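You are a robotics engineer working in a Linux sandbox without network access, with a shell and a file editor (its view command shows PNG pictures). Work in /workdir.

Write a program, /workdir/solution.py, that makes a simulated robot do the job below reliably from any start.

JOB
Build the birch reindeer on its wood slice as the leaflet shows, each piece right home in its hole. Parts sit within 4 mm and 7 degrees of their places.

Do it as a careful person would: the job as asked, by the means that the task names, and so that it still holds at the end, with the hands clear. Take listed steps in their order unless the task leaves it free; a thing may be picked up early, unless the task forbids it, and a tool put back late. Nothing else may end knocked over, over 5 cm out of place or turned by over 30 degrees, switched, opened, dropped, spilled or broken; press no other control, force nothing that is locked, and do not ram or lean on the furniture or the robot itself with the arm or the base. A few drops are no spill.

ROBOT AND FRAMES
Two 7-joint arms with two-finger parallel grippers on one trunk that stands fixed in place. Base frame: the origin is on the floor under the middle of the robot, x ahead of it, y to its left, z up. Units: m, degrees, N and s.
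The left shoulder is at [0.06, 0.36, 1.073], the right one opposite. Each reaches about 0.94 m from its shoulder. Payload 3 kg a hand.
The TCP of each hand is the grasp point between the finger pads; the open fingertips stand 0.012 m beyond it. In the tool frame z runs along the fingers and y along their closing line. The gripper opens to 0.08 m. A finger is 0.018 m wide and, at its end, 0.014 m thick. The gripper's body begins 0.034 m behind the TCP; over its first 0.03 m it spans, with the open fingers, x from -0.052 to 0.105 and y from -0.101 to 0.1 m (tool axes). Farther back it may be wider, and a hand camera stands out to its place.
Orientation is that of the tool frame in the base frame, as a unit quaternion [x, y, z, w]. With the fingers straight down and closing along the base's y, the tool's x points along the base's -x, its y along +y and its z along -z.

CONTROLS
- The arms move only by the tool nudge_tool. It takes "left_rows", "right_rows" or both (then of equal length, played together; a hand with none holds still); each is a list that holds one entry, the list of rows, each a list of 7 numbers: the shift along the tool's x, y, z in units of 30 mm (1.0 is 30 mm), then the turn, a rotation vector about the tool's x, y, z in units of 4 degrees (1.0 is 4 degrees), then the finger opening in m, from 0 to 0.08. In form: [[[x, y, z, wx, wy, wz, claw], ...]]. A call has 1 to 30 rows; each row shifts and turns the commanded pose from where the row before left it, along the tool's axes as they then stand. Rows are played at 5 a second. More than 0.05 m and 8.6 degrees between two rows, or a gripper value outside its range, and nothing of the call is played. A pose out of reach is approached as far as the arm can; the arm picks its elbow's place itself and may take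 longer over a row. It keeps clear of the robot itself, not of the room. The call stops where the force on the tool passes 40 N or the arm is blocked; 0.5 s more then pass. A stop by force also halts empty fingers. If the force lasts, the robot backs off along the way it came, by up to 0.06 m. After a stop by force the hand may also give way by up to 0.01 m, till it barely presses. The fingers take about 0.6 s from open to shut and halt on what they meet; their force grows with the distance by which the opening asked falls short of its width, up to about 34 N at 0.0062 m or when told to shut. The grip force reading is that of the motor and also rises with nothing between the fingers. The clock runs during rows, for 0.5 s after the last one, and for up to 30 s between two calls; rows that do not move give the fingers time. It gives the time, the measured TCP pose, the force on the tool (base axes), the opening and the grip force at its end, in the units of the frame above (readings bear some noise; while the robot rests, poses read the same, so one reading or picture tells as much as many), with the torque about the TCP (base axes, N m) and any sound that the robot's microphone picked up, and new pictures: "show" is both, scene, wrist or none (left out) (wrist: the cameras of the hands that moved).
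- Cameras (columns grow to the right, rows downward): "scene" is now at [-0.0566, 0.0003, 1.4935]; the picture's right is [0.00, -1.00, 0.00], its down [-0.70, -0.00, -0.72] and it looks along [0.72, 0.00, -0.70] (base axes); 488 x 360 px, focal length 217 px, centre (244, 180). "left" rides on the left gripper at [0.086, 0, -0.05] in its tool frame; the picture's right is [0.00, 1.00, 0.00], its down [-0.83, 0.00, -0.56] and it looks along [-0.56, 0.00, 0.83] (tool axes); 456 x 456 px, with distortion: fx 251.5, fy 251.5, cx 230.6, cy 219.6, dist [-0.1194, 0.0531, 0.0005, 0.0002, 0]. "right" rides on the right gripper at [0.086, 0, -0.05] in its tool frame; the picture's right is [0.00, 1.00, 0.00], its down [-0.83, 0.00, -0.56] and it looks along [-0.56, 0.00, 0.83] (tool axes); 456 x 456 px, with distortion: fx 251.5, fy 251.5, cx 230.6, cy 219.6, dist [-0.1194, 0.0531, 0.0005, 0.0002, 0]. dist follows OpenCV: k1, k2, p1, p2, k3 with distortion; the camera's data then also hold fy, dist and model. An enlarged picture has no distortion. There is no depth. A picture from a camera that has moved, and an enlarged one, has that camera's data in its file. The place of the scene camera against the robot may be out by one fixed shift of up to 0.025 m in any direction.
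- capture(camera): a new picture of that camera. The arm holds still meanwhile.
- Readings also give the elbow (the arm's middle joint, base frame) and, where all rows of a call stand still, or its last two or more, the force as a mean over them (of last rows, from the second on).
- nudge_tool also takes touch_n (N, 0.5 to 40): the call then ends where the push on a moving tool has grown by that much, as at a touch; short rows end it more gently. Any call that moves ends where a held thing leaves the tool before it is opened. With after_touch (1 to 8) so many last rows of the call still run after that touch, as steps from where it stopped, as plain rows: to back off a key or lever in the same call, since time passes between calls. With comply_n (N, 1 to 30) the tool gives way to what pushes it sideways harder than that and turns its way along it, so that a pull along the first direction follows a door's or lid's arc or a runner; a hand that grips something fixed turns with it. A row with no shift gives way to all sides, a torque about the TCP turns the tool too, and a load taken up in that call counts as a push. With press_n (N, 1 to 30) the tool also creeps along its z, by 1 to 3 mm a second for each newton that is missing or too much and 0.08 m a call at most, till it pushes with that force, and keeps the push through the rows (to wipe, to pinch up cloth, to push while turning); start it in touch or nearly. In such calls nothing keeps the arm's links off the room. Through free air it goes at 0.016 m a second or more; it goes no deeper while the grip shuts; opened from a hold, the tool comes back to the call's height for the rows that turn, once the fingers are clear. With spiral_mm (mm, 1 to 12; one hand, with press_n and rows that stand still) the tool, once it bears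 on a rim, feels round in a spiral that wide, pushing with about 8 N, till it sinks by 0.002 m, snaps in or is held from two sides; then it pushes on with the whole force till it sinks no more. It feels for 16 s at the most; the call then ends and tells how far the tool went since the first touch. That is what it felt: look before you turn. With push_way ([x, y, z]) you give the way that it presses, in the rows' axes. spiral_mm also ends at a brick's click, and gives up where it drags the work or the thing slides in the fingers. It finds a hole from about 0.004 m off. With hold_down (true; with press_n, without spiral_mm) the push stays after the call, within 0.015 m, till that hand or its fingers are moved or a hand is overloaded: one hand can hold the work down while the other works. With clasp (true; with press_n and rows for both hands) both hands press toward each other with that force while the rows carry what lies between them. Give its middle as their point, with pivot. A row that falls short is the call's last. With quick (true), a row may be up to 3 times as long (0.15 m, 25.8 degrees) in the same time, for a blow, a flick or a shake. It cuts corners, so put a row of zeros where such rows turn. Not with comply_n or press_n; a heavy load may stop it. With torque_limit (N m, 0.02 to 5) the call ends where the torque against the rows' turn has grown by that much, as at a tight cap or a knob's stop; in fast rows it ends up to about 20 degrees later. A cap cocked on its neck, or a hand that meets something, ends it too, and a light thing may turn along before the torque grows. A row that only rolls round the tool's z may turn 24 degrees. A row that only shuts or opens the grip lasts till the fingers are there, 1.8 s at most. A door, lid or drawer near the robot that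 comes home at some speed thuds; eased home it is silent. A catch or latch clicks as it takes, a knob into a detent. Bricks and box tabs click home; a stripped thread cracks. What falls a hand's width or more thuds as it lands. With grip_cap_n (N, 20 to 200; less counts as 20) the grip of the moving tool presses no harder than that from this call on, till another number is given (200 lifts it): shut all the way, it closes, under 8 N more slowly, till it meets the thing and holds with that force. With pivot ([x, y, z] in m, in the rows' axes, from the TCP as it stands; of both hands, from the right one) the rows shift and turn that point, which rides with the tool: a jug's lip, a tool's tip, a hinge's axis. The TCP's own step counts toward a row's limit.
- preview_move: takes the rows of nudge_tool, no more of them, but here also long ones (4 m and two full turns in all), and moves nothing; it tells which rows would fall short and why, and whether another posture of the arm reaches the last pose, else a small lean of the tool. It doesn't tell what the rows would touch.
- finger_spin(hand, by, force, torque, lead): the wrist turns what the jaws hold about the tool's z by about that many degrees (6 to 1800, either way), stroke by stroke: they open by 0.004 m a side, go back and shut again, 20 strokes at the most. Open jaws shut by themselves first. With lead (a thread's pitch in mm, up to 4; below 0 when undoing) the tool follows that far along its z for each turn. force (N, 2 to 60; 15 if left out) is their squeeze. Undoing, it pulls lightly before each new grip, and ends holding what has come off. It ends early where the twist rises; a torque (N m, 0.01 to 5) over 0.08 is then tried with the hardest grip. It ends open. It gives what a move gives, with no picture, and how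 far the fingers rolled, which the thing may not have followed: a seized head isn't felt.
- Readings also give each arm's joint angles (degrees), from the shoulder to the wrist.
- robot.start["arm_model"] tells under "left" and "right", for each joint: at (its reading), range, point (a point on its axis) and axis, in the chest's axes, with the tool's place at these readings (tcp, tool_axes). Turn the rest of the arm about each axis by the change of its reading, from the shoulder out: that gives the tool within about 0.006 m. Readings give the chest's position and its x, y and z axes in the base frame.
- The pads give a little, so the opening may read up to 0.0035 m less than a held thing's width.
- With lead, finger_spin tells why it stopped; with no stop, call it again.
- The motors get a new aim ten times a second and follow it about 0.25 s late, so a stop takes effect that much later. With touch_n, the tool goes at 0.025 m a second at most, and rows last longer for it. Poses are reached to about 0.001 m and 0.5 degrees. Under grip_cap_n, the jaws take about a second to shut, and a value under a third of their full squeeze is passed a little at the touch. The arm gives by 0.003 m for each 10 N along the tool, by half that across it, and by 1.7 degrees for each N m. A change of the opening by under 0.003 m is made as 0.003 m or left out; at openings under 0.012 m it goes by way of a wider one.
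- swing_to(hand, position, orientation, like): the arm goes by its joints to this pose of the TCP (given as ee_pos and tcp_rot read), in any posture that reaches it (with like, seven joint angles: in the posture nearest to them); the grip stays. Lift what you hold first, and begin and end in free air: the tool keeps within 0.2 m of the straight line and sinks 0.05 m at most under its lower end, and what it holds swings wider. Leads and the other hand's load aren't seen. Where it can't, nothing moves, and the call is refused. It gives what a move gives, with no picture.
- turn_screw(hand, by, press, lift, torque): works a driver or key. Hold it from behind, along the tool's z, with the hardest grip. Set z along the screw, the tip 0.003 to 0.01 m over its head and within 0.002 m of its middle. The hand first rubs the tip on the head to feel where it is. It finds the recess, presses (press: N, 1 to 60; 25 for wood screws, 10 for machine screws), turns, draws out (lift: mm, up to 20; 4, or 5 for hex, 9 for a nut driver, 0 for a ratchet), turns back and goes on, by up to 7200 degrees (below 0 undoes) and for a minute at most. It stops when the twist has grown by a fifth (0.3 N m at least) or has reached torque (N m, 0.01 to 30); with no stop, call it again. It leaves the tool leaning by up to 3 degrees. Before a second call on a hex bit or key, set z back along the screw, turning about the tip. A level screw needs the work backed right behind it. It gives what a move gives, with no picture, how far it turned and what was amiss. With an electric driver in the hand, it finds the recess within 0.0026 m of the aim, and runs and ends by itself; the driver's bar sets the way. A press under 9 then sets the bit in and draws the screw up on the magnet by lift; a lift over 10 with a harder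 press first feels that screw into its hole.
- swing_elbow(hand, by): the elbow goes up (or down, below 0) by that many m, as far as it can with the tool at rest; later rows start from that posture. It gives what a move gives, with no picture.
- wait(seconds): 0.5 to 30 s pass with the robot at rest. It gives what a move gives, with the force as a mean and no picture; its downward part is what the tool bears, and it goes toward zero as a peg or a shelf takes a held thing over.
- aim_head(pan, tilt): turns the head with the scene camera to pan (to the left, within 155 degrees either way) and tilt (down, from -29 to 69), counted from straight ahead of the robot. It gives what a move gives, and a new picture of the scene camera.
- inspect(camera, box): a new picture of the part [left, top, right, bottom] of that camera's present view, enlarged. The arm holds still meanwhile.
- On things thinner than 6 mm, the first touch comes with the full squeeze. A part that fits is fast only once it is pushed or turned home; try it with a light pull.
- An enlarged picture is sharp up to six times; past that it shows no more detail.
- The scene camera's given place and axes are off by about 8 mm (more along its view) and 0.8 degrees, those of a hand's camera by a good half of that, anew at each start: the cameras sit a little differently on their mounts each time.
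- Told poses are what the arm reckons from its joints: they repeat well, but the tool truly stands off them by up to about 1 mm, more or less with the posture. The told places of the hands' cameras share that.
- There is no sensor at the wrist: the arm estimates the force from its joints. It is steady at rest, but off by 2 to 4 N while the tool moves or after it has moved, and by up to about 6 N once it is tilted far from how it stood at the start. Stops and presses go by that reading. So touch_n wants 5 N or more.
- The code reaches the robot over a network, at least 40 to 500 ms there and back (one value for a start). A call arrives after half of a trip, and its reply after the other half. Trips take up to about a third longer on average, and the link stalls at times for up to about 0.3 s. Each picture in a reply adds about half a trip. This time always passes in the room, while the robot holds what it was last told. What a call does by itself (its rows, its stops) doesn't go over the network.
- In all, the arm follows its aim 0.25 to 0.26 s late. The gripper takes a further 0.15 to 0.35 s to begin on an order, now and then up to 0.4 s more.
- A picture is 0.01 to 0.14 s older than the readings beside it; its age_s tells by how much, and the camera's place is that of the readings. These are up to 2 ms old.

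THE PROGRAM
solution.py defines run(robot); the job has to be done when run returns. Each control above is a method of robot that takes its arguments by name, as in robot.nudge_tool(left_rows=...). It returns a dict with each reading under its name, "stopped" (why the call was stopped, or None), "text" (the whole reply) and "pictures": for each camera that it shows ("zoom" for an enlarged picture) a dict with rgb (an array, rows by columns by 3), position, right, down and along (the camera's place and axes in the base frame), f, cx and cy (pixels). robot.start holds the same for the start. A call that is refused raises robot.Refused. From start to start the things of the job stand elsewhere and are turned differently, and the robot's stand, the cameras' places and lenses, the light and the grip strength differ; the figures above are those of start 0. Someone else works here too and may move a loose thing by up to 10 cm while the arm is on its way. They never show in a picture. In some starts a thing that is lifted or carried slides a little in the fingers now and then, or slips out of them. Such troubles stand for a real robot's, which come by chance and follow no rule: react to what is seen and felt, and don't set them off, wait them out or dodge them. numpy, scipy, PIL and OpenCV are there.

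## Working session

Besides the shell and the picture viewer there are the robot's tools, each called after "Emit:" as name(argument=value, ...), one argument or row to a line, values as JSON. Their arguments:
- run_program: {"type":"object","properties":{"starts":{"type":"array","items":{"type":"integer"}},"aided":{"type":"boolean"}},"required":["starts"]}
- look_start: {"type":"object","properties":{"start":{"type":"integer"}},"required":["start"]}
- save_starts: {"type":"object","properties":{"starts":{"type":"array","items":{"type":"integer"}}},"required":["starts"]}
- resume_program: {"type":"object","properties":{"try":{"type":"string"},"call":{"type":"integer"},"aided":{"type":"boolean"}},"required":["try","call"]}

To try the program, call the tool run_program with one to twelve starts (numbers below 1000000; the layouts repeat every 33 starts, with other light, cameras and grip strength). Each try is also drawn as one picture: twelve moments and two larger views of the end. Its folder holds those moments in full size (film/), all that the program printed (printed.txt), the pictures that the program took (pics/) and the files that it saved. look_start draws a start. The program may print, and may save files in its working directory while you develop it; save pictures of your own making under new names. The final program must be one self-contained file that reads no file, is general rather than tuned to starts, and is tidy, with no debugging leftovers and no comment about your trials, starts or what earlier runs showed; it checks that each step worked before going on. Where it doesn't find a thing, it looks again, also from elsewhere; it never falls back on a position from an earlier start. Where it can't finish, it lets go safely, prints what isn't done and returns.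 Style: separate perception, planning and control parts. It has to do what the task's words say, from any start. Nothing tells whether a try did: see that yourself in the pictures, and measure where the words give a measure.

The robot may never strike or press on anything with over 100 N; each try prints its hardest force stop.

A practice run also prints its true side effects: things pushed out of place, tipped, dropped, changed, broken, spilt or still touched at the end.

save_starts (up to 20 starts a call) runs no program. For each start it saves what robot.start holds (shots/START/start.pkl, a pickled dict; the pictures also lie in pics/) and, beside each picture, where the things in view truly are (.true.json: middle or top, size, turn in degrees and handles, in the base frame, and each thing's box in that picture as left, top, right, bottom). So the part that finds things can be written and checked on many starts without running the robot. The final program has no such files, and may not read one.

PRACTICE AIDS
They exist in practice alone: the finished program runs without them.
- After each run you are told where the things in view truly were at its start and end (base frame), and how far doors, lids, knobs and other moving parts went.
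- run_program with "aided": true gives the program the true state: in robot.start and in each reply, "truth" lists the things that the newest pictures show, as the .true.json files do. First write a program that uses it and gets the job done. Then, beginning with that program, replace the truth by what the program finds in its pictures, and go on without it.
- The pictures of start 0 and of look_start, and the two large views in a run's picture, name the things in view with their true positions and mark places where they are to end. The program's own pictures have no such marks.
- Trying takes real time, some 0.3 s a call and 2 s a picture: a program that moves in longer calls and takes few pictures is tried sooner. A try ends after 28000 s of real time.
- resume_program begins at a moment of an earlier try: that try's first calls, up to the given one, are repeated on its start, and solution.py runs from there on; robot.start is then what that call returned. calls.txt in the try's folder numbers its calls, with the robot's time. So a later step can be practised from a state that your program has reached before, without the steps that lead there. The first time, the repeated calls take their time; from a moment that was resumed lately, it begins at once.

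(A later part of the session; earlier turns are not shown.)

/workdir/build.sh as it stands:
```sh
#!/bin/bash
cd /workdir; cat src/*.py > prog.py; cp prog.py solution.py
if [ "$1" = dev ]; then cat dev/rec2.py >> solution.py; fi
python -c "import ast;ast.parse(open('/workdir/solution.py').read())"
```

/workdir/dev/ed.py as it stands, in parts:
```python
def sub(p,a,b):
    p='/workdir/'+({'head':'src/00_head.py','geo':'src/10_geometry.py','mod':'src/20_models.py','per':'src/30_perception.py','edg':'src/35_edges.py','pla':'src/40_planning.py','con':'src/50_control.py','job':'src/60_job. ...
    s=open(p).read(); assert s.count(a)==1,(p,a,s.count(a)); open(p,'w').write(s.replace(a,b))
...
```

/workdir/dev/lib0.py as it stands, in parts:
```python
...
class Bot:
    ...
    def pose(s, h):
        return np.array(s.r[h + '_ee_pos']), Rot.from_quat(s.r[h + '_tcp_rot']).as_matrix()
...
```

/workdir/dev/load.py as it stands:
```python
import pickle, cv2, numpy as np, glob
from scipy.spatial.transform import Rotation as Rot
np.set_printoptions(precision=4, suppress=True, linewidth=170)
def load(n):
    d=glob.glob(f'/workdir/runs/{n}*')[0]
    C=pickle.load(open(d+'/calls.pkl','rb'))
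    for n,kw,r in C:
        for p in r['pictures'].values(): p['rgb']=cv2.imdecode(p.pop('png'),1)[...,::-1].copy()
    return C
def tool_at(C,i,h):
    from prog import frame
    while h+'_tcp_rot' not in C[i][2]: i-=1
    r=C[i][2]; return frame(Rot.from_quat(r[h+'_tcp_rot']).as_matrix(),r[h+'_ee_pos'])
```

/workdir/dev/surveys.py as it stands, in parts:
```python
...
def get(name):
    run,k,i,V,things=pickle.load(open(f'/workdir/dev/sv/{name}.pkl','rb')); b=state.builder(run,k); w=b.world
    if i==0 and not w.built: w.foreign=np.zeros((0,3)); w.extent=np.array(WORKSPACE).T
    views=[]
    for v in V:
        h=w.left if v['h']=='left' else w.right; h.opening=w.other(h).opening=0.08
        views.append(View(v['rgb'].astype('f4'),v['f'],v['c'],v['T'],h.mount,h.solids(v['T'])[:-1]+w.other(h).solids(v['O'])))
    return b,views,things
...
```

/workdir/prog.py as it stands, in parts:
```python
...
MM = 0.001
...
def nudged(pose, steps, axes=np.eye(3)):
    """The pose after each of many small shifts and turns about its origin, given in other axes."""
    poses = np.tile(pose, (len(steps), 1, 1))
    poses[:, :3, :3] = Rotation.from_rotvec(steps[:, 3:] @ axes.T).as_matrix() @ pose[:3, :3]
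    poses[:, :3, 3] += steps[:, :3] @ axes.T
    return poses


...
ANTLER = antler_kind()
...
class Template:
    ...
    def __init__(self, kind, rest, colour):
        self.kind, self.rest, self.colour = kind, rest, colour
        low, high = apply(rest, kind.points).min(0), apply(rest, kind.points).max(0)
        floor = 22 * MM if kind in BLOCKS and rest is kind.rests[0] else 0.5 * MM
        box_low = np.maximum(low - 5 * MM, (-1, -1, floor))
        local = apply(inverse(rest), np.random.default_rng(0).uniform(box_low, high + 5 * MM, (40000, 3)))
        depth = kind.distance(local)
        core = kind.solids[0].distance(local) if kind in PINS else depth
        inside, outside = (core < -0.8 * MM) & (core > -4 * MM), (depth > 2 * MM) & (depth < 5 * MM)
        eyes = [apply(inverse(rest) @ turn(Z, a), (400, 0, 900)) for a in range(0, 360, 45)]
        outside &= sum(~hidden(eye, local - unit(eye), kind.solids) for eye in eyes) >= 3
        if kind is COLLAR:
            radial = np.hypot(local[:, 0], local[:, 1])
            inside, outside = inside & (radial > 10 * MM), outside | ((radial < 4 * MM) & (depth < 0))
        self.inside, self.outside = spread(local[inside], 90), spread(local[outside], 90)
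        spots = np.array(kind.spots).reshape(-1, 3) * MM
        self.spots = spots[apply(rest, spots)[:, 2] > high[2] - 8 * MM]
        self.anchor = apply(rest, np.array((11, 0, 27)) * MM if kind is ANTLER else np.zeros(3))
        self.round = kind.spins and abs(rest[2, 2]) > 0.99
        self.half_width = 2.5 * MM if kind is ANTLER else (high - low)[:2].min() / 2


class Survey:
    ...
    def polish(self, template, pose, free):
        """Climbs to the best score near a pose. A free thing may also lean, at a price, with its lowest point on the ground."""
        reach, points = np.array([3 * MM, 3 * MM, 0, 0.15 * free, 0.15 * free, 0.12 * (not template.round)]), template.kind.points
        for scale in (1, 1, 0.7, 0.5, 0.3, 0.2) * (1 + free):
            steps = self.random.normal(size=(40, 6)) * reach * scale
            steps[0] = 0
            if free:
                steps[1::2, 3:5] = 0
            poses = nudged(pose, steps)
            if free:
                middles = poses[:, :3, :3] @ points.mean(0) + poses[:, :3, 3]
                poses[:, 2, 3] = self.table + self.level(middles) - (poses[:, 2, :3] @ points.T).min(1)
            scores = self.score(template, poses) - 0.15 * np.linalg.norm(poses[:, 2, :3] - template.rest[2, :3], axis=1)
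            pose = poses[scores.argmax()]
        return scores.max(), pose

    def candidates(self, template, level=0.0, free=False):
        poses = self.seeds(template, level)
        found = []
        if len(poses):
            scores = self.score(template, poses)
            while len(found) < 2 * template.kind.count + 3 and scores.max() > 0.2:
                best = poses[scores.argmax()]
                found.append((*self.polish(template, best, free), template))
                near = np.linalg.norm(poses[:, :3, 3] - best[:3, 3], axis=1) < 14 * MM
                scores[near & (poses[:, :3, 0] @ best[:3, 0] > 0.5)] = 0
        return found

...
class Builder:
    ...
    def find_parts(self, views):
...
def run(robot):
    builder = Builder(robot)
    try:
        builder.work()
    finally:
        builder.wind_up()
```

```bash
cd /workdir && cat src/60_job.py
```

```text
# ======================================================================================
# The job
# ======================================================================================

GATE = 2 * MM               # how far before its hole a part is lined up
LEAST_SUPPORT = 0.42        # below this a sighting is not believed
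GROPING = [(0, 0), (0, 0), (0, 1.2), (0, -1.2), (1.2, 0), (-1.2, 0)]       # the aim in mm after so many misses


class Builder:
    """Carries out the leaflet's steps, checks each, and starts over from what it sees when one goes wrong."""

    def __init__(self, robot):
        self.rig = Rig(robot)
        self.world = World(*self.rig.hands)
        self.prepared = self.approved = False

    @property
    def open_seats(self):
        return [seat for seat in SEATS if seat not in self.world.built]

    @property
    def holder(self):
        return next((hand for hand in self.world.hands if hand.load), None)

    def work(self):
        setbacks = collections.Counter()
        while not self.approved and sum(setbacks.values()) < 36 and max(setbacks.values(), default=0) < 12:
            try:
                if not self.prepared:
                    self.prepare()
                elif setbacks:
                    self.take_stock(setbacks[len(self.world.built)])
                if not (self.world.built or self.holder):
                    self.lay_out()
                while self.open_seats:
                    self.add(self.open_seats[0])
                self.approve()
            except Trouble as trouble:
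                print(f"Setback: {trouble}.")
                setbacks[len(self.world.built)] += 1

    def wind_up(self):
        """Lets go safely, draws the hands back and tells how things stand."""
        for hand in sorted(self.world.hands, key=lambda h: bool(h.load)):
            try:
                if hand.load:
                    self.put_down(hand)
                self.park(hand)
            except Trouble as trouble:
                print(f"Not done: clearing the {hand.name} hand, as {trouble}.")
        if self.approved:
            print("The reindeer is built, and every piece was seen in its place.")
        else:
            print("Not done:", ", ".join(seat.kind.name for seat in self.open_seats) or "the final check")

    # ---------- moving about ----------

    def travel(self, hand, goal, floor=0.11):
        """Goes to a goal, and higher up if the robot refuses the way."""
        for rise in (0, 0.08):
            with contextlib.suppress(Refusal):
                return self.rig.follow(hand, self.clear_way(hand, goal, floor + rise))
        return self.rig.follow(hand, self.clear_way(hand, goal, 0.3))

    def clear_way(self, hand, goal, floor):
        """A route to a goal. The other hand makes way if it has to and is empty."""
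        world, other = self.world, self.world.other(hand)
        try:
            return plan_route(world, hand, goal, floor)
        except NoRoute:
            if other.load or is_parked(world, other):
                raise
        self.rig.follow(other, plan_route(world, other, parking(world, other), floor))
        return plan_route(world, hand, goal, floor)

    def visit(self, hand, goals, floor=0.11):
        """Goes to those of the goals in turn to which there is a free way, and yields at each."""
        for goal in goals:
            with contextlib.suppress(NoRoute):
                self.travel(hand, goal, floor)
                yield hand

    def go_to_any(self, hand, goals):
        """Goes to the first of the goals to which there is a free way, and tells whether there was one."""
        return next(self.visit(hand, goals), None) is not None

    @contextlib.contextmanager
    def trying(self, tool):
        """Notes a tool pose as one to be avoided, if what is done with it goes wrong."""
        try:
            yield
        except Trouble:
            self.world.shunned.append(tool)
            raise

    def park(self, hand, floor=0.11):
        if not hand.load:
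            if not is_parked(self.world, hand):
                self.travel(hand, parking(self.world, hand), floor)
            self.rig.set_fingers(hand, FULLY_OPEN)

    def take(self, hand, tool, grip):
        """Comes in along the fingers and shuts them on a part; backs out again if that does not feel right."""
        before = tool @ shift(z=-APPROACH)
        self.rig.glide(hand, before, 8 * MM)
        try:
            if self.rig.home_in(hand, tool, tool[:3, 3], tool[:3, 2], (8 * MM, 3 * MM), touch_n=12) > 2.2 * MM:
                raise Trouble(f"something keeps the {hand.name} hand from its goal")
            self.rig.set_fingers(hand, 0.0)
            if not max(0.0 if grip.rough else grip.width - 5 * MM, 2 * MM) < hand.opening < grip.width + 2 * MM:
                raise Trouble(f"the fingers shut to {hand.opening / MM:.1f} mm, not to {grip.width / MM:.0f} mm")
        except Trouble:
            self.rig.set_fingers(hand, grip.opening)
            self.rig.glide(hand, before, 8 * MM)
            raise

    def let_go(self, hand, opening):
        hand.load = None
        self.rig.set_fingers(hand, opening)
        if hand.opening < opening - 3 * MM:
            self.rig.play(hand, [self.rig.aim[hand]], rest=4)
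        with contextlib.suppress(NoRoute):
            self.rig.glide(hand, self.rig.aim[hand] @ shift(z=-APPROACH), 8 * MM, rest=3)

    # ---------- finding things ----------

    def prepare(self):
        """Finds the slice, tunes both cameras on it, and finds all else."""
        world = self.world
        views = self.look_over_table()
        survey = world.survey([view for _, view in views])
        found = survey.find({SLICE: 1})
        if not found:
            raise Trouble("the wood slice is not to be seen")
        world.slice, world.clutter = found[0], survey.clutter(found)
        poses = [self.tune_camera(hand) for hand in world.hands]
        world.slice.pose = twisted(poses[0], difference(*poses) / 2)
        world.table = world.slice.position[2] - SLICE_HEIGHT
        self.find_parts([replace(view, mount=hand.mount) for hand, view in views])
        footprints = np.concatenate([t.points[:, :2] for t in world.things() if t.kind is not ANTLER])
        world.extent = np.array([footprints.min(0), footprints.max(0)])
        self.prepared = True

    def look_over_table(self):
        views, floor = [], TALLEST + 0.02
        for hand in self.world.hands:
            self.park(self.world.other(hand), floor)
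            self.rig.set_fingers(hand, FULLY_OPEN)
            for _ in self.visit(hand, survey_stations(self.world, hand), floor):
                views.append((hand, self.rig.wide_picture(hand)))
        return views

    def tune_camera(self, hand):
        """Learns how a camera sits on its hand from views of the slice, and gives the slice's pose."""
        world = self.world
        self.park(world.other(hand))
        tools = varied(plan_outlooks(world, hand, world.slice.position, (0.18, 0.24), 45 * MM, 6), 6)
        views = [self.rig.close_up(hand, world.slice.points, 15 * MM) for _ in self.visit(hand, tools)]
        pose = world.slice.pose
        for search, leeway in ((measure_strayed, UNTUNED_LEEWAY), (measure, ARMS_LEEWAY)):
            sightings = {view: search([EdgeFinder(view, [])], SLICE, pose, leeway) for view in views}
            sightings = {view: sighting for view, sighting in sightings.items() if sighting.support > LEAST_SUPPORT}
            if len(sightings) < 4:
                raise Trouble(f"the {hand.name} camera shows the slice too seldom")
            mount, pose, misfit = calibrate(list(sightings), list(sightings.values()))
            views = [replace(view, mount=mount) for view in views]
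        if misfit > 0.8 * MM:
            raise Trouble(f"the {hand.name} camera's views of the slice disagree by {misfit / MM:.1f} mm")
        hand.mount, world.slice.pose = mount, pose
        return pose

    def find_parts(self, views):
        world, survey = self.world, self.world.survey(views)
        wanted = {kind: kind.count - sum(t.kind is kind for t in world.reindeer) for kind in KINDS}
        world.loose = survey.find(wanted, world.reindeer, world.refuted)
        for part in world.loose:
            if (pose := part.kind.at_rest(part.pose, world.ground_under(part.position))) is not None:
                part.pose = part.kind.tidied(pose)
        world.clutter = survey.clutter(world.things())
        if not len(world.foreign) and len(world.loose) == sum(wanted.values()):
            world.foreign = world.clutter

    def take_stock(self, failures):
        """After a setback: finds out anew where the reindeer is, what is on it, and where the loose parts are."""
        world = self.world
        if self.holder:
            with contextlib.suppress(NoRoute):
                self.park(world.other(self.holder))
            if failures < 3:
                self.back_away(self.holder)
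                self.mend(self.find_reindeer(world.other(self.holder)), 6)
                return
            self.put_down(self.holder)
        views = [view for _, view in self.look_over_table()]
        faults = self.find_reindeer(world.hands[failures % 2], views)
        self.find_parts(views)
        self.mend(faults, 6)

    def back_away(self, hand):
        """Takes a loaded hand up and towards its shoulder, out of the other camera's way."""
        inward = unit((hand.arm.shoulder - self.world.slice.position) * (1, 1, 0))
        spot = self.world.slice.position + 0.16 * inward + 0.2 * Z
        self.go_to_any(hand, [frame(attitude[:3, :3], spot) for attitude in (hand.tool, DOWN)])

    def find_reindeer(self, hand, wide_views=()):
        world = self.world
        self.park(world.other(hand))
        self.rig.set_fingers(hand, FULLY_OPEN)
        if not wide_views:
            tools = varied(plan_outlooks(world, hand, world.slice.position, (0.4,), 80 * MM, lowest=50), 3)
            wide_views = [self.rig.wide_picture(hand) for _ in self.visit(hand, tools, 0.2)]
        for found in world.survey(wide_views).find({SLICE: 1}):
            offset = (found.position - world.slice.position) * (1, 1, 0)
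            if np.linalg.norm(offset) > 8 * MM:
                world.move_together(world.reindeer, moved(world.slice.pose, offset))
        return self.review(hand)

    def review(self, hand):
        """Looks at the reindeer from two sides and brings the list of its parts up to date. Gives their faults."""
        world, views, faults = self.world, self.look_at_reindeer(hand), {}
        for seat in self.open_seats:
            seen = self.sight(seat, world.settled_in(seat), views)
            if seen.samples < 40 or seen.support < 0.55:
                break
            world.built[seat] = Thing(seat.kind, seen.pose)
            print(f"The {seat.kind.name} is in its hole after all.")
        hidden_neck = any(seat.kind is HEAD for seat in world.built)
        for seat in [seat for seat in SEATS if seat in world.built and not (seat.kind is NECK and hidden_neck)]:
            faults[seat] = self.check(seat, views) if world.bears(seat) else None
            if faults[seat] is None:
                print(f"The {seat.kind.name} is no longer in its place.")
                del world.built[seat], faults[seat]
        return faults

    def look_at_reindeer(self, hand):
        """Finds where the reindeer stands as a whole, and gives views of it that agree with that."""
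        world, views = self.world, []
        for _ in self.visit(hand, plan_review(world, hand)):
            firm = [t for t in world.reindeer if t.kind in (SLICE, LEG, BODY)]
            shown = world.reindeer + [world.place_of(seat) for seat in self.open_seats[:1]]
            view = self.rig.close_up(hand, np.concatenate([t.points for t in shown]), 20 * MM)
            finder = EdgeFinder(view, world.blockers(firm) + (self.holder.held.solids if self.holder else []))
            base = joined(firm)
            seen = (measure([finder], base.kind, base.pose, GUIDE_LEEWAY) if views
                    else measure_turned([finder], base.kind, base.pose, GUIDE_LEEWAY, base.pose))
            if seen.support > 0.35:
                if not views:
                    world.move_together(world.reindeer, seen.pose)
                views.append(replace(view, tool=world.slice.pose @ inverse(seen.pose) @ view.tool))
        if not views:
            raise Trouble("the slice and what stands on it are not to be seen where they were")
        return views

    def sight(self, seat, part, views):
        """Measures a part that is thought to be in its seat. The head may have turned on its neck."""
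        if seat.kind is HEAD:
            finders = [EdgeFinder(view, self.world.blockers(self.world.riding_on(part))) for view in views]
            return measure_turned(finders, HEAD, part.pose, WOBBLE_LEEWAY.about(part.pose), frame(None, part.tip))
        finders = [EdgeFinder(view, self.world.blockers([part])) for view in views]
        return measure(finders, seat.kind, part.pose, SEATED_LEEWAY.about(part.pose))

    def check(self, seat, views):
        """How far a part stands out of its hole and is turned in it; None if it is not there."""
        world = self.world
        part, place = world.built[seat], world.place_of(seat)
        seen = self.sight(seat, part, views)
        if seen.samples < 25:
            return 0.0, 0.0
        if seen.support < 0.3:
            return None
        world.move_together(world.riding_on(part) if seat.kind is HEAD else [part], seen.pose)
        return (part.tip - place.tip) @ place.pose[:3, 2], heading(part.pose[:3, 0] @ place.pose[:3, :3]) * (not seat.kind.spins)

    def look_closely(self, hand, part):
        return self.rig.close_up(hand, part.points, (20 if part.kind in PINS else 14) * MM)

    def examine(self, hand, part, tool):
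        """Measures a loose part from one side and from the tool pose at which the hand then waits."""
        views = [self.look_closely(hand, part)] if self.go_to_any(hand, plan_side_looks(self.world, hand, tool)) else []
        self.travel(hand, tool)
        self.verify(part, views + [self.look_closely(hand, part)])

    def study(self, part):
        """Measures a loose part from wherever it can be seen."""
        hand, tools = plan_study(self.world, part)
        self.park(self.world.other(hand))
        self.rig.set_fingers(hand, FULLY_OPEN)
        views = [self.look_closely(hand, part) for _ in self.visit(hand, tools)]
        if views:
            self.verify(part, views)

    def verify(self, part, views):
        """Corrects the pose of a loose part by close views of it. It has to be there still in the last."""
        world, kind = self.world, part.kind
        finders = [EdgeFinder(view, world.blockers([part])) for view in views]
        seen = measure_loose(finders, part, world.ground_under(part.position))
        if seen.support < LEAST_SUPPORT:
            world.refuted.append(part)
< truncated lines 302-310 >
...d moves out what it would hem in."""
        world = self.world
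        world.slice.pose, hemmed_in = plan_facing(world)
        for part, _ in itertools.product(hemmed_in, range(5)):
            if part in world.loose and np.isfinite((transfer := plan_rescue(world, part)).cost):
                self.fetch(part, transfer)

    def add(self, seat):
        if self.holder and self.holder.load.kind is not seat.kind:
            self.put_down(self.holder)
        tried = []
        while not self.holder and len(tried) < 6:
            part, transfer = plan_fetch(self.world, seat)
            if part and not np.isfinite(transfer.cost):
                self.study(part)
                part, transfer = plan_fetch(self.world, seat)
            if not np.isfinite(transfer.cost):
                raise Trouble(f"no way was found to bring the {seat.kind.name} to its place" if part
                              else f"no {seat.kind.name} is to be seen")
            self.fetch(part, transfer)
            tried.append(transfer.tool)
        if not self.holder:
            self.world.shunned += tried
            raise Trouble(f"the {seat.kind.name} could not be taken up")
        self.put_in(self.holder, seat)
        print(f"The {seat.kind.name} is in.")

    def fetch(self, part, transfer):
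        """Takes up a part. Ends with empty hands if it lies otherwise than thought, or has to be moved first."""
        world, rig = self.world, self.rig
        hand, planned = transfer.hand, part.pose
        self.park(world.other(hand))
        rig.set_fingers(hand, transfer.grip.opening)
        with self.trying(transfer.tool):
            self.examine(hand, part, transfer.tool @ shift(z=-APPROACH))
            tool = part.kind.aligned(part.pose, planned) @ inverse(planned) @ transfer.tool
            room = Space(world, [part]).room(hand.hulls, tool, hand.arm.spines(hand.joints[None])[0], 2 * MM)
            if gap(tool, transfer.tool)[0] > 6 * MM or gap(tool, transfer.tool)[1] > 6 or min(room) < 0:
                return
            if transfer.push is not None:
                self.push_along(hand, part, tool, transfer.push)
                return
            self.take(hand, tool, transfer.grip)
        world.loose.remove(part)
        hand.load, hand.origin = centred(part.at(inverse(hand.tool)), transfer.grip), part
        rig.push(hand, 30 * MM * Z, 6 * MM)
        for grip in transfer.passes:
            self.pass_on(self.holder, grip)
        if transfer.stopover is not None:
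            self.put_down(hand, transfer.stopover)

    def push_along(self, hand, part, tool, offset):
        """Sets the fingers behind a part and slides it over the table."""
        try:
            self.rig.home_in(hand, tool, tool[:3, 3], tool[:3, 2], (8 * MM,), touch_n=12)
            self.rig.glide(hand, moved(self.rig.aim[hand], offset + PUSH_GAP * unit(offset)), 4 * MM, touch_n=15)
            part.pose = moved(part.pose, offset)
        finally:
            self.rig.push(hand, -PUSH_GAP * unit(offset), 4 * MM)
            self.let_go(hand, self.rig.claw[hand])

    def put_down(self, hand, pose=None):
        """Sets what a hand holds on the table, or back into its block."""
        world, rig = self.world, self.rig
        part = Thing(hand.load.kind, plan_put_down(world, hand) if pose is None else pose)
        stand, = plan_stands(space_of(world, hand), hand, part, [hand.grip])
        if stand.tool is None:
            raise Trouble(f"the {part.kind.name} cannot be put down as it is held")
        part, drop = hand.load.at(stand.tool), (19 if part.kind in BLOCKS and abs(part.pose[2, 2]) > 0.9 else 3) * MM
        self.travel(hand, moved(stand.tool, (drop + 20 * MM) * Z))
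        with contextlib.suppress(Trouble):
            self.look_at_load(hand)
        self.park(world.other(hand))
        over = moved(part.pose @ inverse(hand.load.pose), drop * Z)
        with contextlib.suppress(Trouble):
            rig.home_in(hand, over, part.tip + drop * Z, -Z, (6 * MM, 3 * MM), touch_n=10)
            rig.glide(hand, moved(rig.aim[hand], -drop * Z), 1.3 * MM, touch_n=8)
        world.loose.append(part)
        self.let_go(hand, hand.grip.opening if hand.load else FULLY_OPEN)

    def pass_on(self, giver, grip):
        """Has the other hand take a part over by a given grip."""
        world, taker = self.world, self.world.other(giver)
        self.park(taker)
        self.travel(giver, plan_meeting(world, giver, grip))
        self.look_at_load(giver)
        self.rig.set_fingers(taker, grip.opening)
        self.travel(taker, giver.held.pose @ grip.pose @ shift(z=-APPROACH))
        finder = EdgeFinder(self.rig.close_up(taker, giver.held.points, 10 * MM), world.blockers())
        seen = measure([finder], giver.load.kind, giver.held.pose, PASSING_LEEWAY.about(giver.tool))
        if seen.support < 0.35:
            raise Trouble(f"the {taker.name} camera does not show the {giver.load.kind.name} in the other hand")
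        self.take(taker, seen.pose @ grip.pose, grip)
        taker.load, taker.origin = centred(Thing(giver.load.kind, inverse(taker.tool) @ seen.pose), grip), giver.origin
        self.let_go(giver, giver.grip.opening)
        self.park(giver)

    def side_views(self, holder, points, count, guides=()):
        """So many pictures by the other hand of these points of a load, each from where it adds most."""
        witness, views = self.world.other(holder), []
        self.rig.set_fingers(witness, FULLY_OPEN)
        while len(views) < count and self.go_to_any(witness, plan_witness(self.world, holder, guides, views)[:12]):
            views.append(self.rig.close_up(witness, points, 8 * MM))
        return views

    def joint_views(self, hand, points, error):
        """Pictures of these points by a hand, and by the other hand if the error of its arm is known."""
        views = [self.rig.close_up(hand, points, 8 * MM)]
        return views + ([] if error is None else [self.rig.close_up(self.world.other(hand), points, 8 * MM).shifted(error)])

    def look_at_load(self, hand):
        self.weigh_up(hand, self.side_views(hand, hand.held.points, 1) + [self.rig.close_up(hand, hand.held.points, 8 * MM)])

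    def weigh_up(self, hand, views):
        """Measures how a part sits in the fingers."""
        seen = measure_held([EdgeFinder(view, self.world.blockers()) for view in views], hand.held, hand.tool, hand.load_leeway)
        if seen.support < 0.35:
            raise Trouble(f"the pictures do not show how the {hand.load.kind.name} sits in the fingers")
        hand.load = Thing(hand.load.kind, inverse(hand.tool) @ seen.pose)

    def find_guides(self, hand, seat, views):
        """Measures the built parts that show where a seat is. Gives them as one thing, its leeway and what may hide it."""
        world, guides = self.world, self.world.guides(seat)
        guide, blockers = joined(guides), world.blockers(guides) + hand.held.solids
        leeway = WOBBLE_LEEWAY.about(guide.pose) if seat.parent is HEAD else GUIDE_LEEWAY
        seen = measure([EdgeFinder(view, blockers) for view in views], guide.kind, guide.pose, leeway)
        if seen.support < LEAST_SUPPORT:
            raise Trouble(f"the {guide.kind.name} is not where it was")
        world.move_together(world.riding_on(guides[0]), seen.pose)
        return Thing(guide.kind, seen.pose), leeway, blockers

    def line_up(self, hand, seat):
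        """Measures a seat and the part for it in the same pictures, from three sides for a snug fit. Gives the
        error of the other arm where that has come to stand, if the pictures tell it."""
        world, site = self.world, self.world.site(seat, hand)
        others = self.side_views(hand, site, 1 + seat.snug, world.guides(seat))
        own, errors = self.rig.close_up(hand, site, 8 * MM), {}
        guide, leeway, blockers = self.find_guides(hand, seat, [own])
        mouth = world.place_of(seat).mouth
        for view in others:
            also = measure([EdgeFinder(view, blockers)], guide.kind, guide.pose, replace(leeway, shifts=ARMS_LEEWAY.shifts))
            if also.support > LEAST_SUPPORT:
                errors[view] = mouth - apply(also.pose @ inverse(guide.pose), mouth)
        self.weigh_up(hand, [own] + [view.shifted(error) for view, error in errors.items()])
        if not errors:
            return None
        subjects = (guide, leeway, blockers), (hand.held, hand.load_leeway, world.blockers())
        (guide_pose, load_pose), errors = fit_together(own, errors, subjects)
        world.move_together(world.riding_on(world.guides(seat)[0]), guide_pose)
        hand.load.pose = inverse(hand.tool) @ load_pose
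        return errors.get(others[-1])

    def put_in(self, hand, seat):
        """Brings a held part before its hole, lines it up by sight, slides it home and lets go."""
        world, misses = self.world, 0
        for _ in range(len(GROPING)):
            place = world.place_of(seat)
            stand, = plan_stands(Space(world), hand, place, [hand.grip], True)
            if not np.isfinite(stand.cost):
                raise Trouble(f"the {seat.kind.name} cannot be put in as it is held")
            turned = frame((inverse(place.pose) @ stand.tool @ hand.load.pose)[:3, :3])
            self.park(world.other(hand))
            with self.trying(stand.tool):
                self.travel(hand, plan_peek(world, hand, seat, moved(stand.tool, (seat.kind.entry + GATE) * place.pose[:3, 2])))
            error = self.line_up(hand, seat)
            home = world.place_of(seat).pose @ at_mm(*GROPING[misses]) @ turned @ inverse(hand.load.pose)
            if gap(home, stand.tool)[0] < 7 * MM and gap(home, stand.tool)[1] < 5:
                if self.slide_in(hand, seat, home, error):
                    break
                misses += 1
        else:
            raise Trouble(f"the {seat.kind.name} does not go into its hole")
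        world.built[seat] = part = world.settled_in(seat)
        self.let_go(hand, hand.grip.opening)
        fault = self.check(seat, self.joint_views(hand, part.points, error))
        if fault is None:
            del world.built[seat]
            raise Trouble(f"the {seat.kind.name} is not in its hole")
        self.mend({seat: fault}, 6)

    def slide_in(self, hand, seat, home, error):
        """Slides a part into its hole in short stages; backs out and gives False if it does not enter."""
        rig, place = self.rig, self.world.place_of(seat)
        out, entry = place.pose[:3, 2], seat.kind.entry
        gate = moved(home, (entry + GATE) * out)
        over = moved(gate, max(8 * MM, (hand.tool[:3, 3] - gate[:3, 3]) @ out) * out)
        rig.play(hand, line(rig.aim[hand], over, 8 * MM, 2.0))
        for _ in range(3 if seat.snug else 1):
            if rig.home_in(hand, gate, place.mouth, -out, np.array((7, 4.5, 3, 1.5) if seat.snug else (5, 2)) * MM) < 0.65 * MM:
                break
        aim, depth = rig.aim[hand], -GATE
        stages = np.linspace(4.5 * MM, entry - SHORT_OF_HOME * out[2], int(entry / (6 * MM)) + 1)
        try:
            for count, stage in enumerate(stages):
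                rig.glide(hand, moved(aim, -(GATE + stage) * out), 1.3 * MM)
                if seat.snug and count < 2:
                    depth = 0.0
                    if not self.has_entered(hand, seat, error, stage / 2):
                        break
                depth = entry - (hand.tool[:3, 3] - home[:3, 3]) @ out
                if stage - depth > 2 * MM:
                    break
        except Trouble:
            if not hand.load:
                raise
        if depth < 5 * MM:
            rig.glide(hand, over, 2.5 * MM)
            return False
        rig.push(hand, max(0.0, (hand.tool[:3, 3] - rig.aim[hand][:3, 3]) @ out - 0.5 * MM) * out, 2 * MM)
        return True

    def has_entered(self, hand, seat, error, depth):
        """Whether pictures show the part's plug so deep in the hole, rather than pushing the work away or giving way."""
        views = self.joint_views(hand, self.world.site(seat, hand), error)
        self.find_guides(hand, seat, views)
        self.weigh_up(hand, views)
        place = self.world.place_of(seat)
        offset = (hand.held.tip - place.mouth) @ place.pose[:3, :3]
        return np.hypot(offset[0], offset[1]) < 1 * MM + depth / 2 and offset[2] < -depth

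    def mend(self, faults, twist_allowed):
        """Corrects the first part that is not right home or not straight, and gives its seat if there is one."""
        for seat, (proud, twist) in faults.items():
            if proud > 2.5 * MM or (seat.kind is HEAD and abs(twist) > twist_allowed):
                self.correct(seat, proud, twist)
                return seat
        return None

    def correct(self, seat, proud, twist):
        """Takes hold of a part in its hole, if a free hand can reach it, to turn it straight and push it home."""
        world, part = self.world, self.world.built[seat]
        space, grips = Space(world, [part]), usable_grips(seat.kind)
        _, hand, grip, tool = min(((stand.cost + grip.cost, hand, grip, stand.tool) for hand in world.hands if not hand.load
                                   for grip, stand in zip(grips, plan_stands(space, hand, part, grips))), key=lambda o: o[0])
        if tool is None:
            return
        self.park(world.other(hand))
        self.rig.set_fingers(hand, grip.opening)
        self.travel(hand, tool @ shift(z=-APPROACH))
        finder = EdgeFinder(self.rig.close_up(hand, part.points, 10 * MM), world.blockers([part]))
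        seen = Thing(seat.kind, measure([finder], seat.kind, part.pose, ARMS_LEEWAY).pose)
        self.take(hand, seen.pose @ inverse(part.pose) @ tool, grip)
        axis = frame(seen.pose[:3, :3], seen.tip)
        change = axis @ shift(z=-max(0.0, proud - SHORT_OF_HOME)) @ turn(Z, -twist) @ inverse(axis)
        try:
            self.rig.play(hand, line(self.rig.aim[hand], change @ self.rig.aim[hand], 0.7 * MM, 0.7), rest=2)
            world.move_together(world.riding_on(part), change @ part.pose)
        finally:
            self.let_go(hand, grip.opening)

    def approve(self):
        """Looks the finished reindeer over, and mends what is not right home or not straight."""
        world = self.world
        for attempt in range(4):
            hand = sorted(world.hands, key=lambda h: np.linalg.norm(h.arm.shoulder - world.slice.position))[attempt % 2]
            self.park(world.other(hand))
            self.rig.set_fingers(hand, FULLY_OPEN)
            faults = self.review(hand)
            if self.open_seats:
                raise Trouble("a part has come off again")
            wrong = self.mend(faults, 2)
            if not wrong:
                self.approved = True
                return
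        raise Trouble(f"the {wrong.kind.name} does not stay right in its place")


def run(robot):
    builder = Builder(robot)
    try:
        builder.work()
    finally:
        builder.wind_up()
```

```bash
cd /workdir && cat dev/tsv.py dev/surveys.py dev/ed.py; cat /tmp/leg3.py; ls dev/sv | wc -l
```

```text
"""tsv.py [names]: runs find_parts on recorded surveys; prints differences from the record and antler candidates."""
import sys,time; sys.path.insert(0,'/workdir/dev')
from surveys import *
cands=[]
_c=Survey.candidates
def c(s,t,*a):
    r=_c(s,t,*a); cands.extend(r); return r
Survey.candidates=c
V='-v' in sys.argv
for name in [n for n in names() if any(a in n for a in sys.argv[1:] if a!='-v') or len(sys.argv)<=1+V]:
    b,views,things=get(name); w=b.world; cands.clear(); t0=time.time(); b.find_parts(views)
    old=[(n,p) for n,p in things][len(w.reindeer):]; new=[(t.kind.name,t.pose) for t in w.loose]
    same=lambda a,b: a[0]==b[0] and np.linalg.norm(a[1][:3,3]-b[1][:3,3])<0.008
    f=lambda a: f"{a[0]}{(a[1][:3,3]*1e3).round().astype(int)}"+('' if a[1][2,2]>.99 else '!')
    miss=[k.name for k in KINDS if sum(t.kind is k for t in w.things())<k.count]
    print(name,len(views),f'{time.time()-t0:.0f}s','LOST',[f(a) for a in old if not any(same(a,x) for x in new)],'NEW',[f(a) for a in new if not any(same(a,x) for x in old)],'MISSING',miss)
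    if V:
        for kinds in ((ANTLER,),(ANTLER_BLOCK,)):
            out=[]
            for s,p,t in sorted([x for x in cands if x[2].kind in kinds],key=lambda x:-x[0]):
                if all(np.linalg.norm(p[:3,3]-q[:3,3])>0.025 for _,q in out): out.append((s,p))
            print('     ',' '.join(f"{s:.2f}{(p[:3,3]*1e3).round().astype(int)}"+('' if p[2,2]>.9 else '!') for s,p in out[:5 if ANTLER in kinds else 2]))
"""Recorded surveys: cache(), and get(name) -> (builder, views, recorded things)."""
import sys,glob,os,pickle; sys.path.insert(0,'/workdir/dev'); sys.path.insert(0,'/workdir')
from load import *
import state, solution as S
from solution import *
from builtins import print
def cache(run):
    d=glob.glob(f'/workdir/runs/{run}*')[0]; C=load(run); M,W=pickle.load(open(d+'/meas.pkl','rb')); St=pickle.load(open(d+'/states.pkl','rb')); last=None
    for i,w in enumerate(W):
        k=next((k for k,s in enumerate(St) if s['t']>=w['t']-1e-6 and s['slice']),None)
        if k is None: continue
        key=(len(St[k]['built']),); 
        if i>2 and key==last: continue
        last=key; V=[]
        for j in range(St[k]['call'],0,-1):
            n,kw,r=C[j]
            if n=='inspect' and kw['box'][2]-kw['box'][0]==342 and kw['box'][1]==0:
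                T=tool_at(C,j,kw['camera']); eye=(T@CAMERA_MOUNT)[:3,3]
                if abs(eye[2]-1.13)<0.012 and min(abs(eye[0]-0.6),abs(eye[0]-0.8))<0.02:
                    if any(np.linalg.norm(v['T'][:3,3]-T[:3,3])<0.02 for v in V): break
                    z=r['pictures']['zoom']; o='left' if kw['camera']=='right' else 'right'
                    V.append(dict(rgb=z['rgb'],f=z['f'],c=np.array([z['cx'],z['cy']])-.5,T=T,h=kw['camera'],O=tool_at(C,j,o),j=j))
        if V: pickle.dump((run,k,i,V[::-1],w['things']),open(f'/workdir/dev/sv/{run}_{i}.pkl','wb'))
def get(name):
    run,k,i,V,things=pickle.load(open(f'/workdir/dev/sv/{name}.pkl','rb')); b=state.builder(run,k); w=b.world
    if i==0 and not w.built: w.foreign=np.zeros((0,3)); w.extent=np.array(WORKSPACE).T
    views=[]
    for v in V:
        h=w.left if v['h']=='left' else w.right; h.opening=w.other(h).opening=0.08
        views.append(View(v['rgb'].astype('f4'),v['f'],v['c'],v['T'],h.mount,h.solids(v['T'])[:-1]+w.other(h).solids(v['O'])))
    return b,views,things
def names(): return sorted(os.path.basename(f)[:-4] for f in glob.glob('/workdir/dev/sv/*.pkl'))
if __name__=='__main__':
    os.makedirs('/workdir/dev/sv',exist_ok=True)
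    for run in sys.argv[1:]:
        try: cache(run)
        except Exception as e: print(run,repr(e))
    print(names())
def sub(p,a,b):
    p='/workdir/'+({'head':'src/00_head.py','geo':'src/10_geometry.py','mod':'src/20_models.py','per':'src/30_perception.py','edg':'src/35_edges.py','pla':'src/40_planning.py','con':'src/50_control.py','job':'src/60_job.py','rec':'dev/rec2.py'}.get(p,p))
    s=open(p).read(); assert s.count(a)==1,(p,a,s.count(a)); open(p,'w').write(s.replace(a,b))
def between(p,a,z,b):
    """replace from the start of a up to (not including) z"""
    p='/workdir/'+({'head':'src/00_head.py','geo':'src/10_geometry.py','mod':'src/20_models.py','per':'src/30_perception.py','edg':'src/35_edges.py','pla':'src/40_planning.py','con':'src/50_control.py','job':'src/60_job.py','rec':'dev/rec2.py'}.get(p,p))
    s=open(p).read(); assert s.count(a)==1,(p,a,s.count(a)); i=s.index(a); j=s.index(z,i+len(a)) if z else len(s); open(p,'w').write(s[:i]+b+s[j:])
import sys,time; sys.path.insert(0,'/workdir/dev')
from surveys import *
cands=[]
_c=Survey.candidates
def c(s,t,*a):
    r=_c(s,t,*a); cands.extend((x,a) for x in r); return r
Survey.candidates=c
K=sys.argv[1]
for name in sys.argv[2:]:
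    cands.clear()
    b,views,things=get(name); w=b.world; b.find_parts(views)
    print(name,[(t.position*1e3).round() for t in w.loose if t.kind.name==K])
    for (s,p,t),a in sorted([x for x in cands if x[0][2].kind.name==K],key=lambda x:-x[0][0])[:6]:
        print(f'  {s:.2f}',(p[:3,3]*1e3).round(),p[:3,2].round(2),a,t.colour, round((apply(p,t.kind.points)[:,2].min()-w.table)*1e3))
62
```

```bash
cd /workdir && export OMP_NUM_THREADS=1; grep -n "def nudged" -A12 src/10_geometry.py; ./build.sh dev; cat > /tmp/prof.py <<'E'
import sys,time,cProfile,pstats; sys.path.insert(0,'/workdir/dev')
from surveys import *
b,views,things=get('040_start155_0')
b.find_parts(views)
b,views,things=get('040_start155_0')
cProfile.run('b.find_parts(views)','/tmp/p.out')
pstats.Stats('/tmp/p.out').sort_stats('cumtime').print_stats(12)
E
python /tmp/prof.py | tail -22 | cut -c1-150
```

```text
46:def nudged(pose, steps, axes=np.eye(3)):
47-    """The pose after each of many small shifts and turns about its origin, given in other axes."""
48-    poses = np.tile(pose, (len(steps), 1, 1))
49-    poses[:, :3, :3] = Rotation.from_rotvec(steps[:, 3:] @ axes.T).as_matrix() @ pose[:3, :3]
50-    poses[:, :3, 3] += steps[:, :3] @ axes.T
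51-    return poses
52-
53-
54-def difference(a, b):
55-    """The step for which twisted(a, step) is b."""
56-    rel = inverse(a) @ b
57-    return np.r_[rel[:3, 3], Rotation.from_matrix(rel[:3, :3]).as_rotvec()]
58-
Sat Jan  2 14:05:45 2027    /tmp/p.out

         1077257 function calls (1077214 primitive calls) in 13.188 seconds

   Ordered by: cumulative time
   List reduced from 317 to 12 due to restriction <12>

   ncalls  tottime  percall  cumtime  percall filename:lineno(function)
        1    0.000    0.000   13.188   13.188 {built-in method builtins.exec}
        1    0.000    0.000   13.188   13.188 <string>:1(<module>)
      2/1    0.001    0.000   13.188   13.188 /workdir/solution.py:2600(g)
        1    0.000    0.000   13.187   13.187 /workdir/solution.py:2165(find_parts)
        1    0.000    0.000   12.813   12.813 /workdir/solution.py:854(find)
       14    0.011    0.001   12.459    0.890 /workdir/solution.py:842(candidates)
     1404    3.524    0.003   11.968    0.009 /workdir/solution.py:766(sample)
      650    0.018    0.000   11.206    0.017 /workdir/solution.py:793(score)
    14940    2.908    0.000    5.019    0.000 /workdir/solution.py:679(project)
    14040    0.986    0.000    3.371    0.000 /workdir/solution.py:685(inside)
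       78    0.021    0.000    2.996    0.038 /workdir/solution.py:826(polish)
    59218    2.517    0.000    2.517    0.000 {method 'reduce' of 'numpy.ufunc' objects}
```

```bash
cd /workdir && sed -n 1,215p src/40_planning.py
```

```text
# ======================================================================================
# Planning
# ======================================================================================

APPROACH = 60 * MM          # a hand comes to a part, and leaves it, straight along its fingers from this far
SHORT_OF_HOME = 1.0 * MM    # how far above its place a part is let go
ARM_RADIUS = 0.06
ARM_MARGIN = 0.015          # its shape and its posture are known less well than the hand's
EASY_RANGE = np.radians([(-90, -99, -50, 42, -180, -20, -180), (80, 99, 50, 180, 180, 180, 180)])      # elbow up and out
LONGEST_SWING = np.array([35, 35, 35, 45, 70, 50, 110])     # of each joint at one go
ATTITUDES = np.array([turn(apply(turn(Z, towards), X), lean) @ turn(Z, spin) @ DOWN
                      for lean in range(0, 81, 20) for towards in range(0, 360 if lean else 1, 30)
                      for spin in range(0, 360, 30)])


class Arm:
    """Kinematics of one arm, from the robot's own description of it. Joint angles are in radians here."""

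    def __init__(self, model, chest):
        self.zero = np.radians(model["at"])
        self.limits = np.radians(model["range"]).T
        self.points = apply(chest, model["point"])
        self.axes = unit(np.array(model["axis"]) @ chest[:3, :3].T)
        self.tool = chest @ frame(Rotation.from_matrix(np.array(model["tool_axes"]).T).as_matrix(), model["tcp"])
        self.shoulder = self.points[0]

    def forward(self, q):
        """Tool poses, joint points and joint axes for rows of joint angles."""
        poses = np.tile(np.eye(4), (len(q), 1, 1))
        rotation, position = poses[:, :3, :3].copy(), np.zeros((len(q), 3))
        points, axes = np.zeros((2, len(q), 7, 3))
        for j, (point, axis) in enumerate(zip(self.points, self.axes)):
            points[:, j], axes[:, j] = rotation @ point + position, rotation @ axis
            angle, k = (q[:, j] - self.zero[j])[:, None, None], np.cross(np.eye(3), axis)
            rotation = rotation @ (np.eye(3) + np.sin(angle) * k + (1 - np.cos(angle)) * (k @ k))
            position = points[:, j] - rotation @ point
        poses[:, :3, :3], poses[:, :3, 3] = rotation, position
        return poses @ self.tool, points, axes

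    def solve(self, goals, seed=None):
        """Elbow-up joint angles for tool poses, and how strained each posture is: inf where there is none."""
        goals = np.asarray(goals)
        reach = goals[:, :3, 3] - 0.207 * goals[:, :3, 2] - self.shoulder
        q = np.tile(np.radians([0, 30, 0, 95, 0, 55, -45]), (len(goals), 1))
        q[:, 0] = np.arctan2(reach[:, 1], reach[:, 0]) * np.sign(self.axes[0, 2])
        q = q if seed is None else np.broadcast_to(seed, q.shape).copy()
        low, high = np.clip(EASY_RANGE, *self.limits)
        low[6], high[6] = -np.inf, np.inf
        miss, busy = np.ones(len(goals)), np.flatnonzero(np.linalg.norm(reach, axis=1) < 0.81)
        for k in range(30):
            if len(busy):
                step, miss[busy] = self.improve(goals[busy], q[busy], 0.5 if k < 8 else 0.0)
                q[busy] = np.clip(q[busy] + step, low, high)
                busy = busy[(miss[busy] > 0.2 * MM) | (k < 8)]
        middle = self.limits[:, 6].mean()
        q[:, 6] = (q[:, 6] - middle + np.pi) % (2 * np.pi) - np.pi + middle
        _, _, _, elbow, roll, bend, spin = np.degrees(q).T
        spare = np.degrees(self.limits[1, 6] - middle) - np.abs(spin - np.degrees(middle))
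        strain = (2 * ramp(elbow, 70, 42) ** 2 + 2 * ramp(elbow, 140, 170) + 0.5 * (roll / 90) ** 2
                  + ramp(bend, 20, -20) ** 2 * 1.5 + 2 * ramp(spare, 45, 12) ** 2)
        return q, np.where((miss < 1 * MM) & (spare > 12) & (np.abs(roll) < 150), strain, np.inf)

    def improve(self, goals, q, ease):
        """A step towards the goals that also eases the rolls of upper arm and forearm, and the miss before it."""
        poses, points, axes = self.forward(q)
        turning = Rotation.from_matrix(goals[:, :3, :3] @ poses[:, :3, :3].transpose(0, 2, 1)).as_rotvec()
        error = np.concatenate([goals[:, :3, 3] - poses[:, :3, 3], 0.2 * turning], 1)
        slopes = np.concatenate([np.cross(axes, poses[:, None, :3, 3] - points), 0.2 * axes], 2)
        drift = -ease * q * [0, 0, 1, 0, 0.15, 0, 0]
        wanted = error[..., None] - slopes.transpose(0, 2, 1) @ drift[..., None]
        step = drift + (slopes @ np.linalg.solve(slopes.transpose(0, 2, 1) @ slopes + 1e-4 * np.eye(6), wanted))[..., 0]
        return step / np.maximum(1, np.abs(step).max(1, keepdims=True) / 0.5), np.linalg.norm(error, axis=1)

    def spines(self, q):
        """For rows of joint angles, points along the middle of forearm and wrist, and of the bulge on their inner side."""
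        poses, points, axes = self.forward(q)
        elbow, wrist, hand = points[:, 3], points[:, 4], points[:, 6]
        forearm = [wrist + f * (elbow - wrist) for f in np.linspace(0, 1, 7)]
        bulge = [point - 0.065 * np.sign(self.shoulder[1]) * axes[:, 5] for point in forearm[:3]]
        return np.stack(forearm + bulge + [(wrist + hand) / 2, hand - 0.03 * poses[:, :3, 2]], 1)


@dataclass(eq=False)
class Hand:
    """What is known of one hand at present."""
    name: str
    arm: Arm
    lens: tuple                     # its camera's focal length, centre and picture width
    mount: np.ndarray
    tool: np.ndarray = None
    joints: np.ndarray = None
    opening: float = FULLY_OPEN
    load: Thing = None              # what it holds, in the tool frame
    origin: Thing = None            # how that stood before it was taken up

    @property
    def held(self):
        return self.load.at(self.tool)

    @property
    def grip(self):
        return Grip(inverse(self.load.pose), round(self.opening + 2 * MM, 3))

    @property
    def load_leeway(self):
        rolled = self.load.kind in PINS and self.origin.pose[2, 2] < 0.9
        return (ROLLED_LEEWAY if rolled else LOAD_LEEWAY).about(self.tool)

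    @property
    def hulls(self):
        return gripper_hulls(round(self.opening, 3)) + ([Hull(self.load.solids, 8 * MM)] if self.load else [])

    def solids(self, tool):
        return [s.at(tool) for s in finger_solids(self.opening) + PALM + CAMERA_HOUSING[:1]]

    def surface(self, tool, joints):
        """Points all over the hand, its load and the forearm."""
        shell = ball(ARM_RADIUS / MM).surface(35 * MM)
        return np.concatenate([apply(tool, hull.points) for hull in self.hulls]
                              + [shell + point for point in self.arm.spines(joints[None])[0]])

    def outlook(self, tool):
        """The view that its camera would have, without a picture."""
        focal, centre, width = self.lens
        return View(np.empty((width, width, 0)), focal, centre, tool, self.mount, self.solids(tool)[:-1])


@dataclass
class World:
    """What is known of the table at present."""
    left: Hand
    right: Hand
    table: float = TABLE_GUESS
    extent: np.ndarray = field(default_factory=lambda: np.array(WORKSPACE).T)   # the corners of where the kit lay at first
    slice: Thing = None
    built: dict = field(default_factory=dict)       # the things in their seats
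    loose: list = field(default_factory=list)
    clutter: np.ndarray = field(default_factory=lambda: np.zeros((0, 3)))
    foreign: np.ndarray = field(default_factory=lambda: np.zeros((0, 3)))      # clutter known not to be of the kit
    refuted: list = field(default_factory=list)     # things that a close look did not find where a wide one had
    shunned: list = field(default_factory=list)     # tool poses at which something went wrong

    @property
    def hands(self):
        return self.left, self.right

    def other(self, hand):
        return self.right if hand is self.left else self.left

    @property
    def reindeer(self):
        return ([self.slice] if self.slice else []) + list(self.built.values())

    def things(self, without=()):
        return [t for t in self.reindeer + self.loose if t not in without]

    def within(self, points, margin):
        return ((points[:, :2] > self.extent[0] - margin) & (points[:, :2] < self.extent[1] + margin)).all(1)

    def on_table(self, points):
        return bool(self.within(points, 5 * MM).all())

    def over_slice(self, point):
        return bool(self.slice) and np.linalg.norm((point - self.slice.position)[:2]) < SLICE.solids[0].radius

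    def ground_under(self, point):
        return self.table + SLICE_HEIGHT * self.over_slice(point)

    def survey(self, views):
        """What wide views show of the places that the kit's parts can have got to."""
        taken = cKDTree(self.foreign[:, :2])
        return Survey(views, self.table, lambda points: self.within(points, 0.1) & (taken.query(points[:, :2])[0] > 5 * MM))

    def blockers(self, without=()):
        """All that may stand in a camera's way, but for the hands."""
        top = box((0, -2000, -50), (2000, 2000, 0)).at(shift(z=self.table))
        return [top] + [s for t in self.things(without) for s in t.solids]

    def riding_on(self, thing):
        """A built thing, and all that moves with it."""
        if thing.kind is HEAD:
            return [thing] + [t for seat, t in self.built.items() if seat.parent is HEAD]
        return [thing] + [t for t in self.reindeer if t is not thing and thing.kind in (SLICE, BODY)]

    def bears(self, seat):
        """Whether what carries a seat is there."""
        return all(any(t.kind is kind for t in self.reindeer) for kind in (seat.parent, *seat.guides) if kind is not seat.kind)

    def move_together(self, things, pose):
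        """Moves things as one, so that the first has this pose."""
        change = pose @ inverse(things[0].pose)
        for thing in things:
            thing.pose = change @ thing.pose

    def place_of(self, seat):
        parent = next(t for t in self.reindeer if t.kind is seat.parent)
        return Thing(seat.kind, parent.pose @ seat.pose)

    def settled_in(self, seat):
        """Where a part is expected once it has been let go in its seat."""
        return Thing(seat.kind, self.place_of(seat).pose @ seat.sag)

    def guides(self, seat):
        return [t for t in self.reindeer if t.kind in seat.guides]

    def site(self, seat, hand):
        """Points around the mouth of a seat, and of the part that a hand brings to it."""
        points = np.concatenate([t.points for t in self.guides(seat)])
        return np.concatenate([points[np.linalg.norm(points - self.place_of(seat).mouth, axis=1) < 55 * MM], hand.held.points])


class Space:
    """The room that the hands have to move in."""
```

```bash
cd /workdir && export OMP_NUM_THREADS=1; python - <<'E'
import sys; sys.path.insert(0,'dev')
from ed import *
sub('per',"""        self.half_width = 2.5 * MM if kind is ANTLER else (high - low)[:2].min() / 2
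""","""        self.half_width = 2.5 * MM if kind is ANTLER else (high - low)[:2].min() / 2
        self.reach = 2 * MM + 0.05 * (high - low)[:2]
""")
sub('per',"""        reach, points = np.array([3 * MM, 3 * MM, 0, 0.15 * free, 0.15 * free, 0.12 * (not template.round)]), template.kind.points
        for scale in (1, 1, 0.7, 0.5, 0.3, 0.2) * (1 + free):
            steps = self.random.normal(size=(40, 6)) * reach * scale
            steps[0] = 0
            if free:
                steps[1::2, 3:5] = 0
            poses = nudged(pose, steps)
""","""        reach = np.array([*template.reach, 0, 0.15 * free, 0.15 * free, 0.12 * (not template.round)])
        points, axes = template.kind.points, pose[:3, :3] @ template.rest[:3, :3].T
        for scale in (1, 1, 1, 0.7, 0.5, 0.3, 0.2) * (1 + free):
            steps = self.random.normal(size=(40, 6)) * reach * scale
            steps[0] = 0
            steps[1::2, 3:5] = 0
            steps[2::4, 5] *= 0.2
            poses = nudged(pose, steps, axes)
""")
sub('per',"len(found) < 2 * template.kind.count + 3 and","len(found) < 6 * template.kind.count + 8 and")
E
./build.sh dev; python dev/surveys.py 040_start157 040_start162 040_start163 040_start151 035_start142 035_start143 035_start144 035_start146 035_start147 035_start150 | tail -1 | cut -c1-300; python dev/tsv.py -v 040_start154_0 040_start155_0
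```

```text
['020_start53_0', '020_start53_1', '020_start53_2', '020_start65_0', '020_start65_1', '020_start65_2', '025_start82_0', '025_start82_1', '025_start82_2', '025_start90_0', '025_start94_0', '025_start94_1', '025_start94_2', '025_start95_0', '028_start70_0', '028_start75_0', '028_start75_1', '028_start
040_start154_0 10 31s LOST ['antler[ 689 -197  760]'] NEW ['antler[578 511 742]!'] MISSING []
      0.93[ 690 -242  760] 0.80[686 441 760] 0.76[609 441 760] 0.75[ 725 -241  760] 0.75[837 475 760]
      0.94[ 690 -170  760] 0.77[ 606 -164  760]
040_start155_0 10 15s LOST [] NEW [] MISSING []
      0.92[ 671 -190  760] 0.92[ 676 -147  760] 0.75[680 498 760] 0.74[857 113 760] 0.73[839 528 760]
      0.95[ 679 -120  760] 0.80[685 511 760]
```

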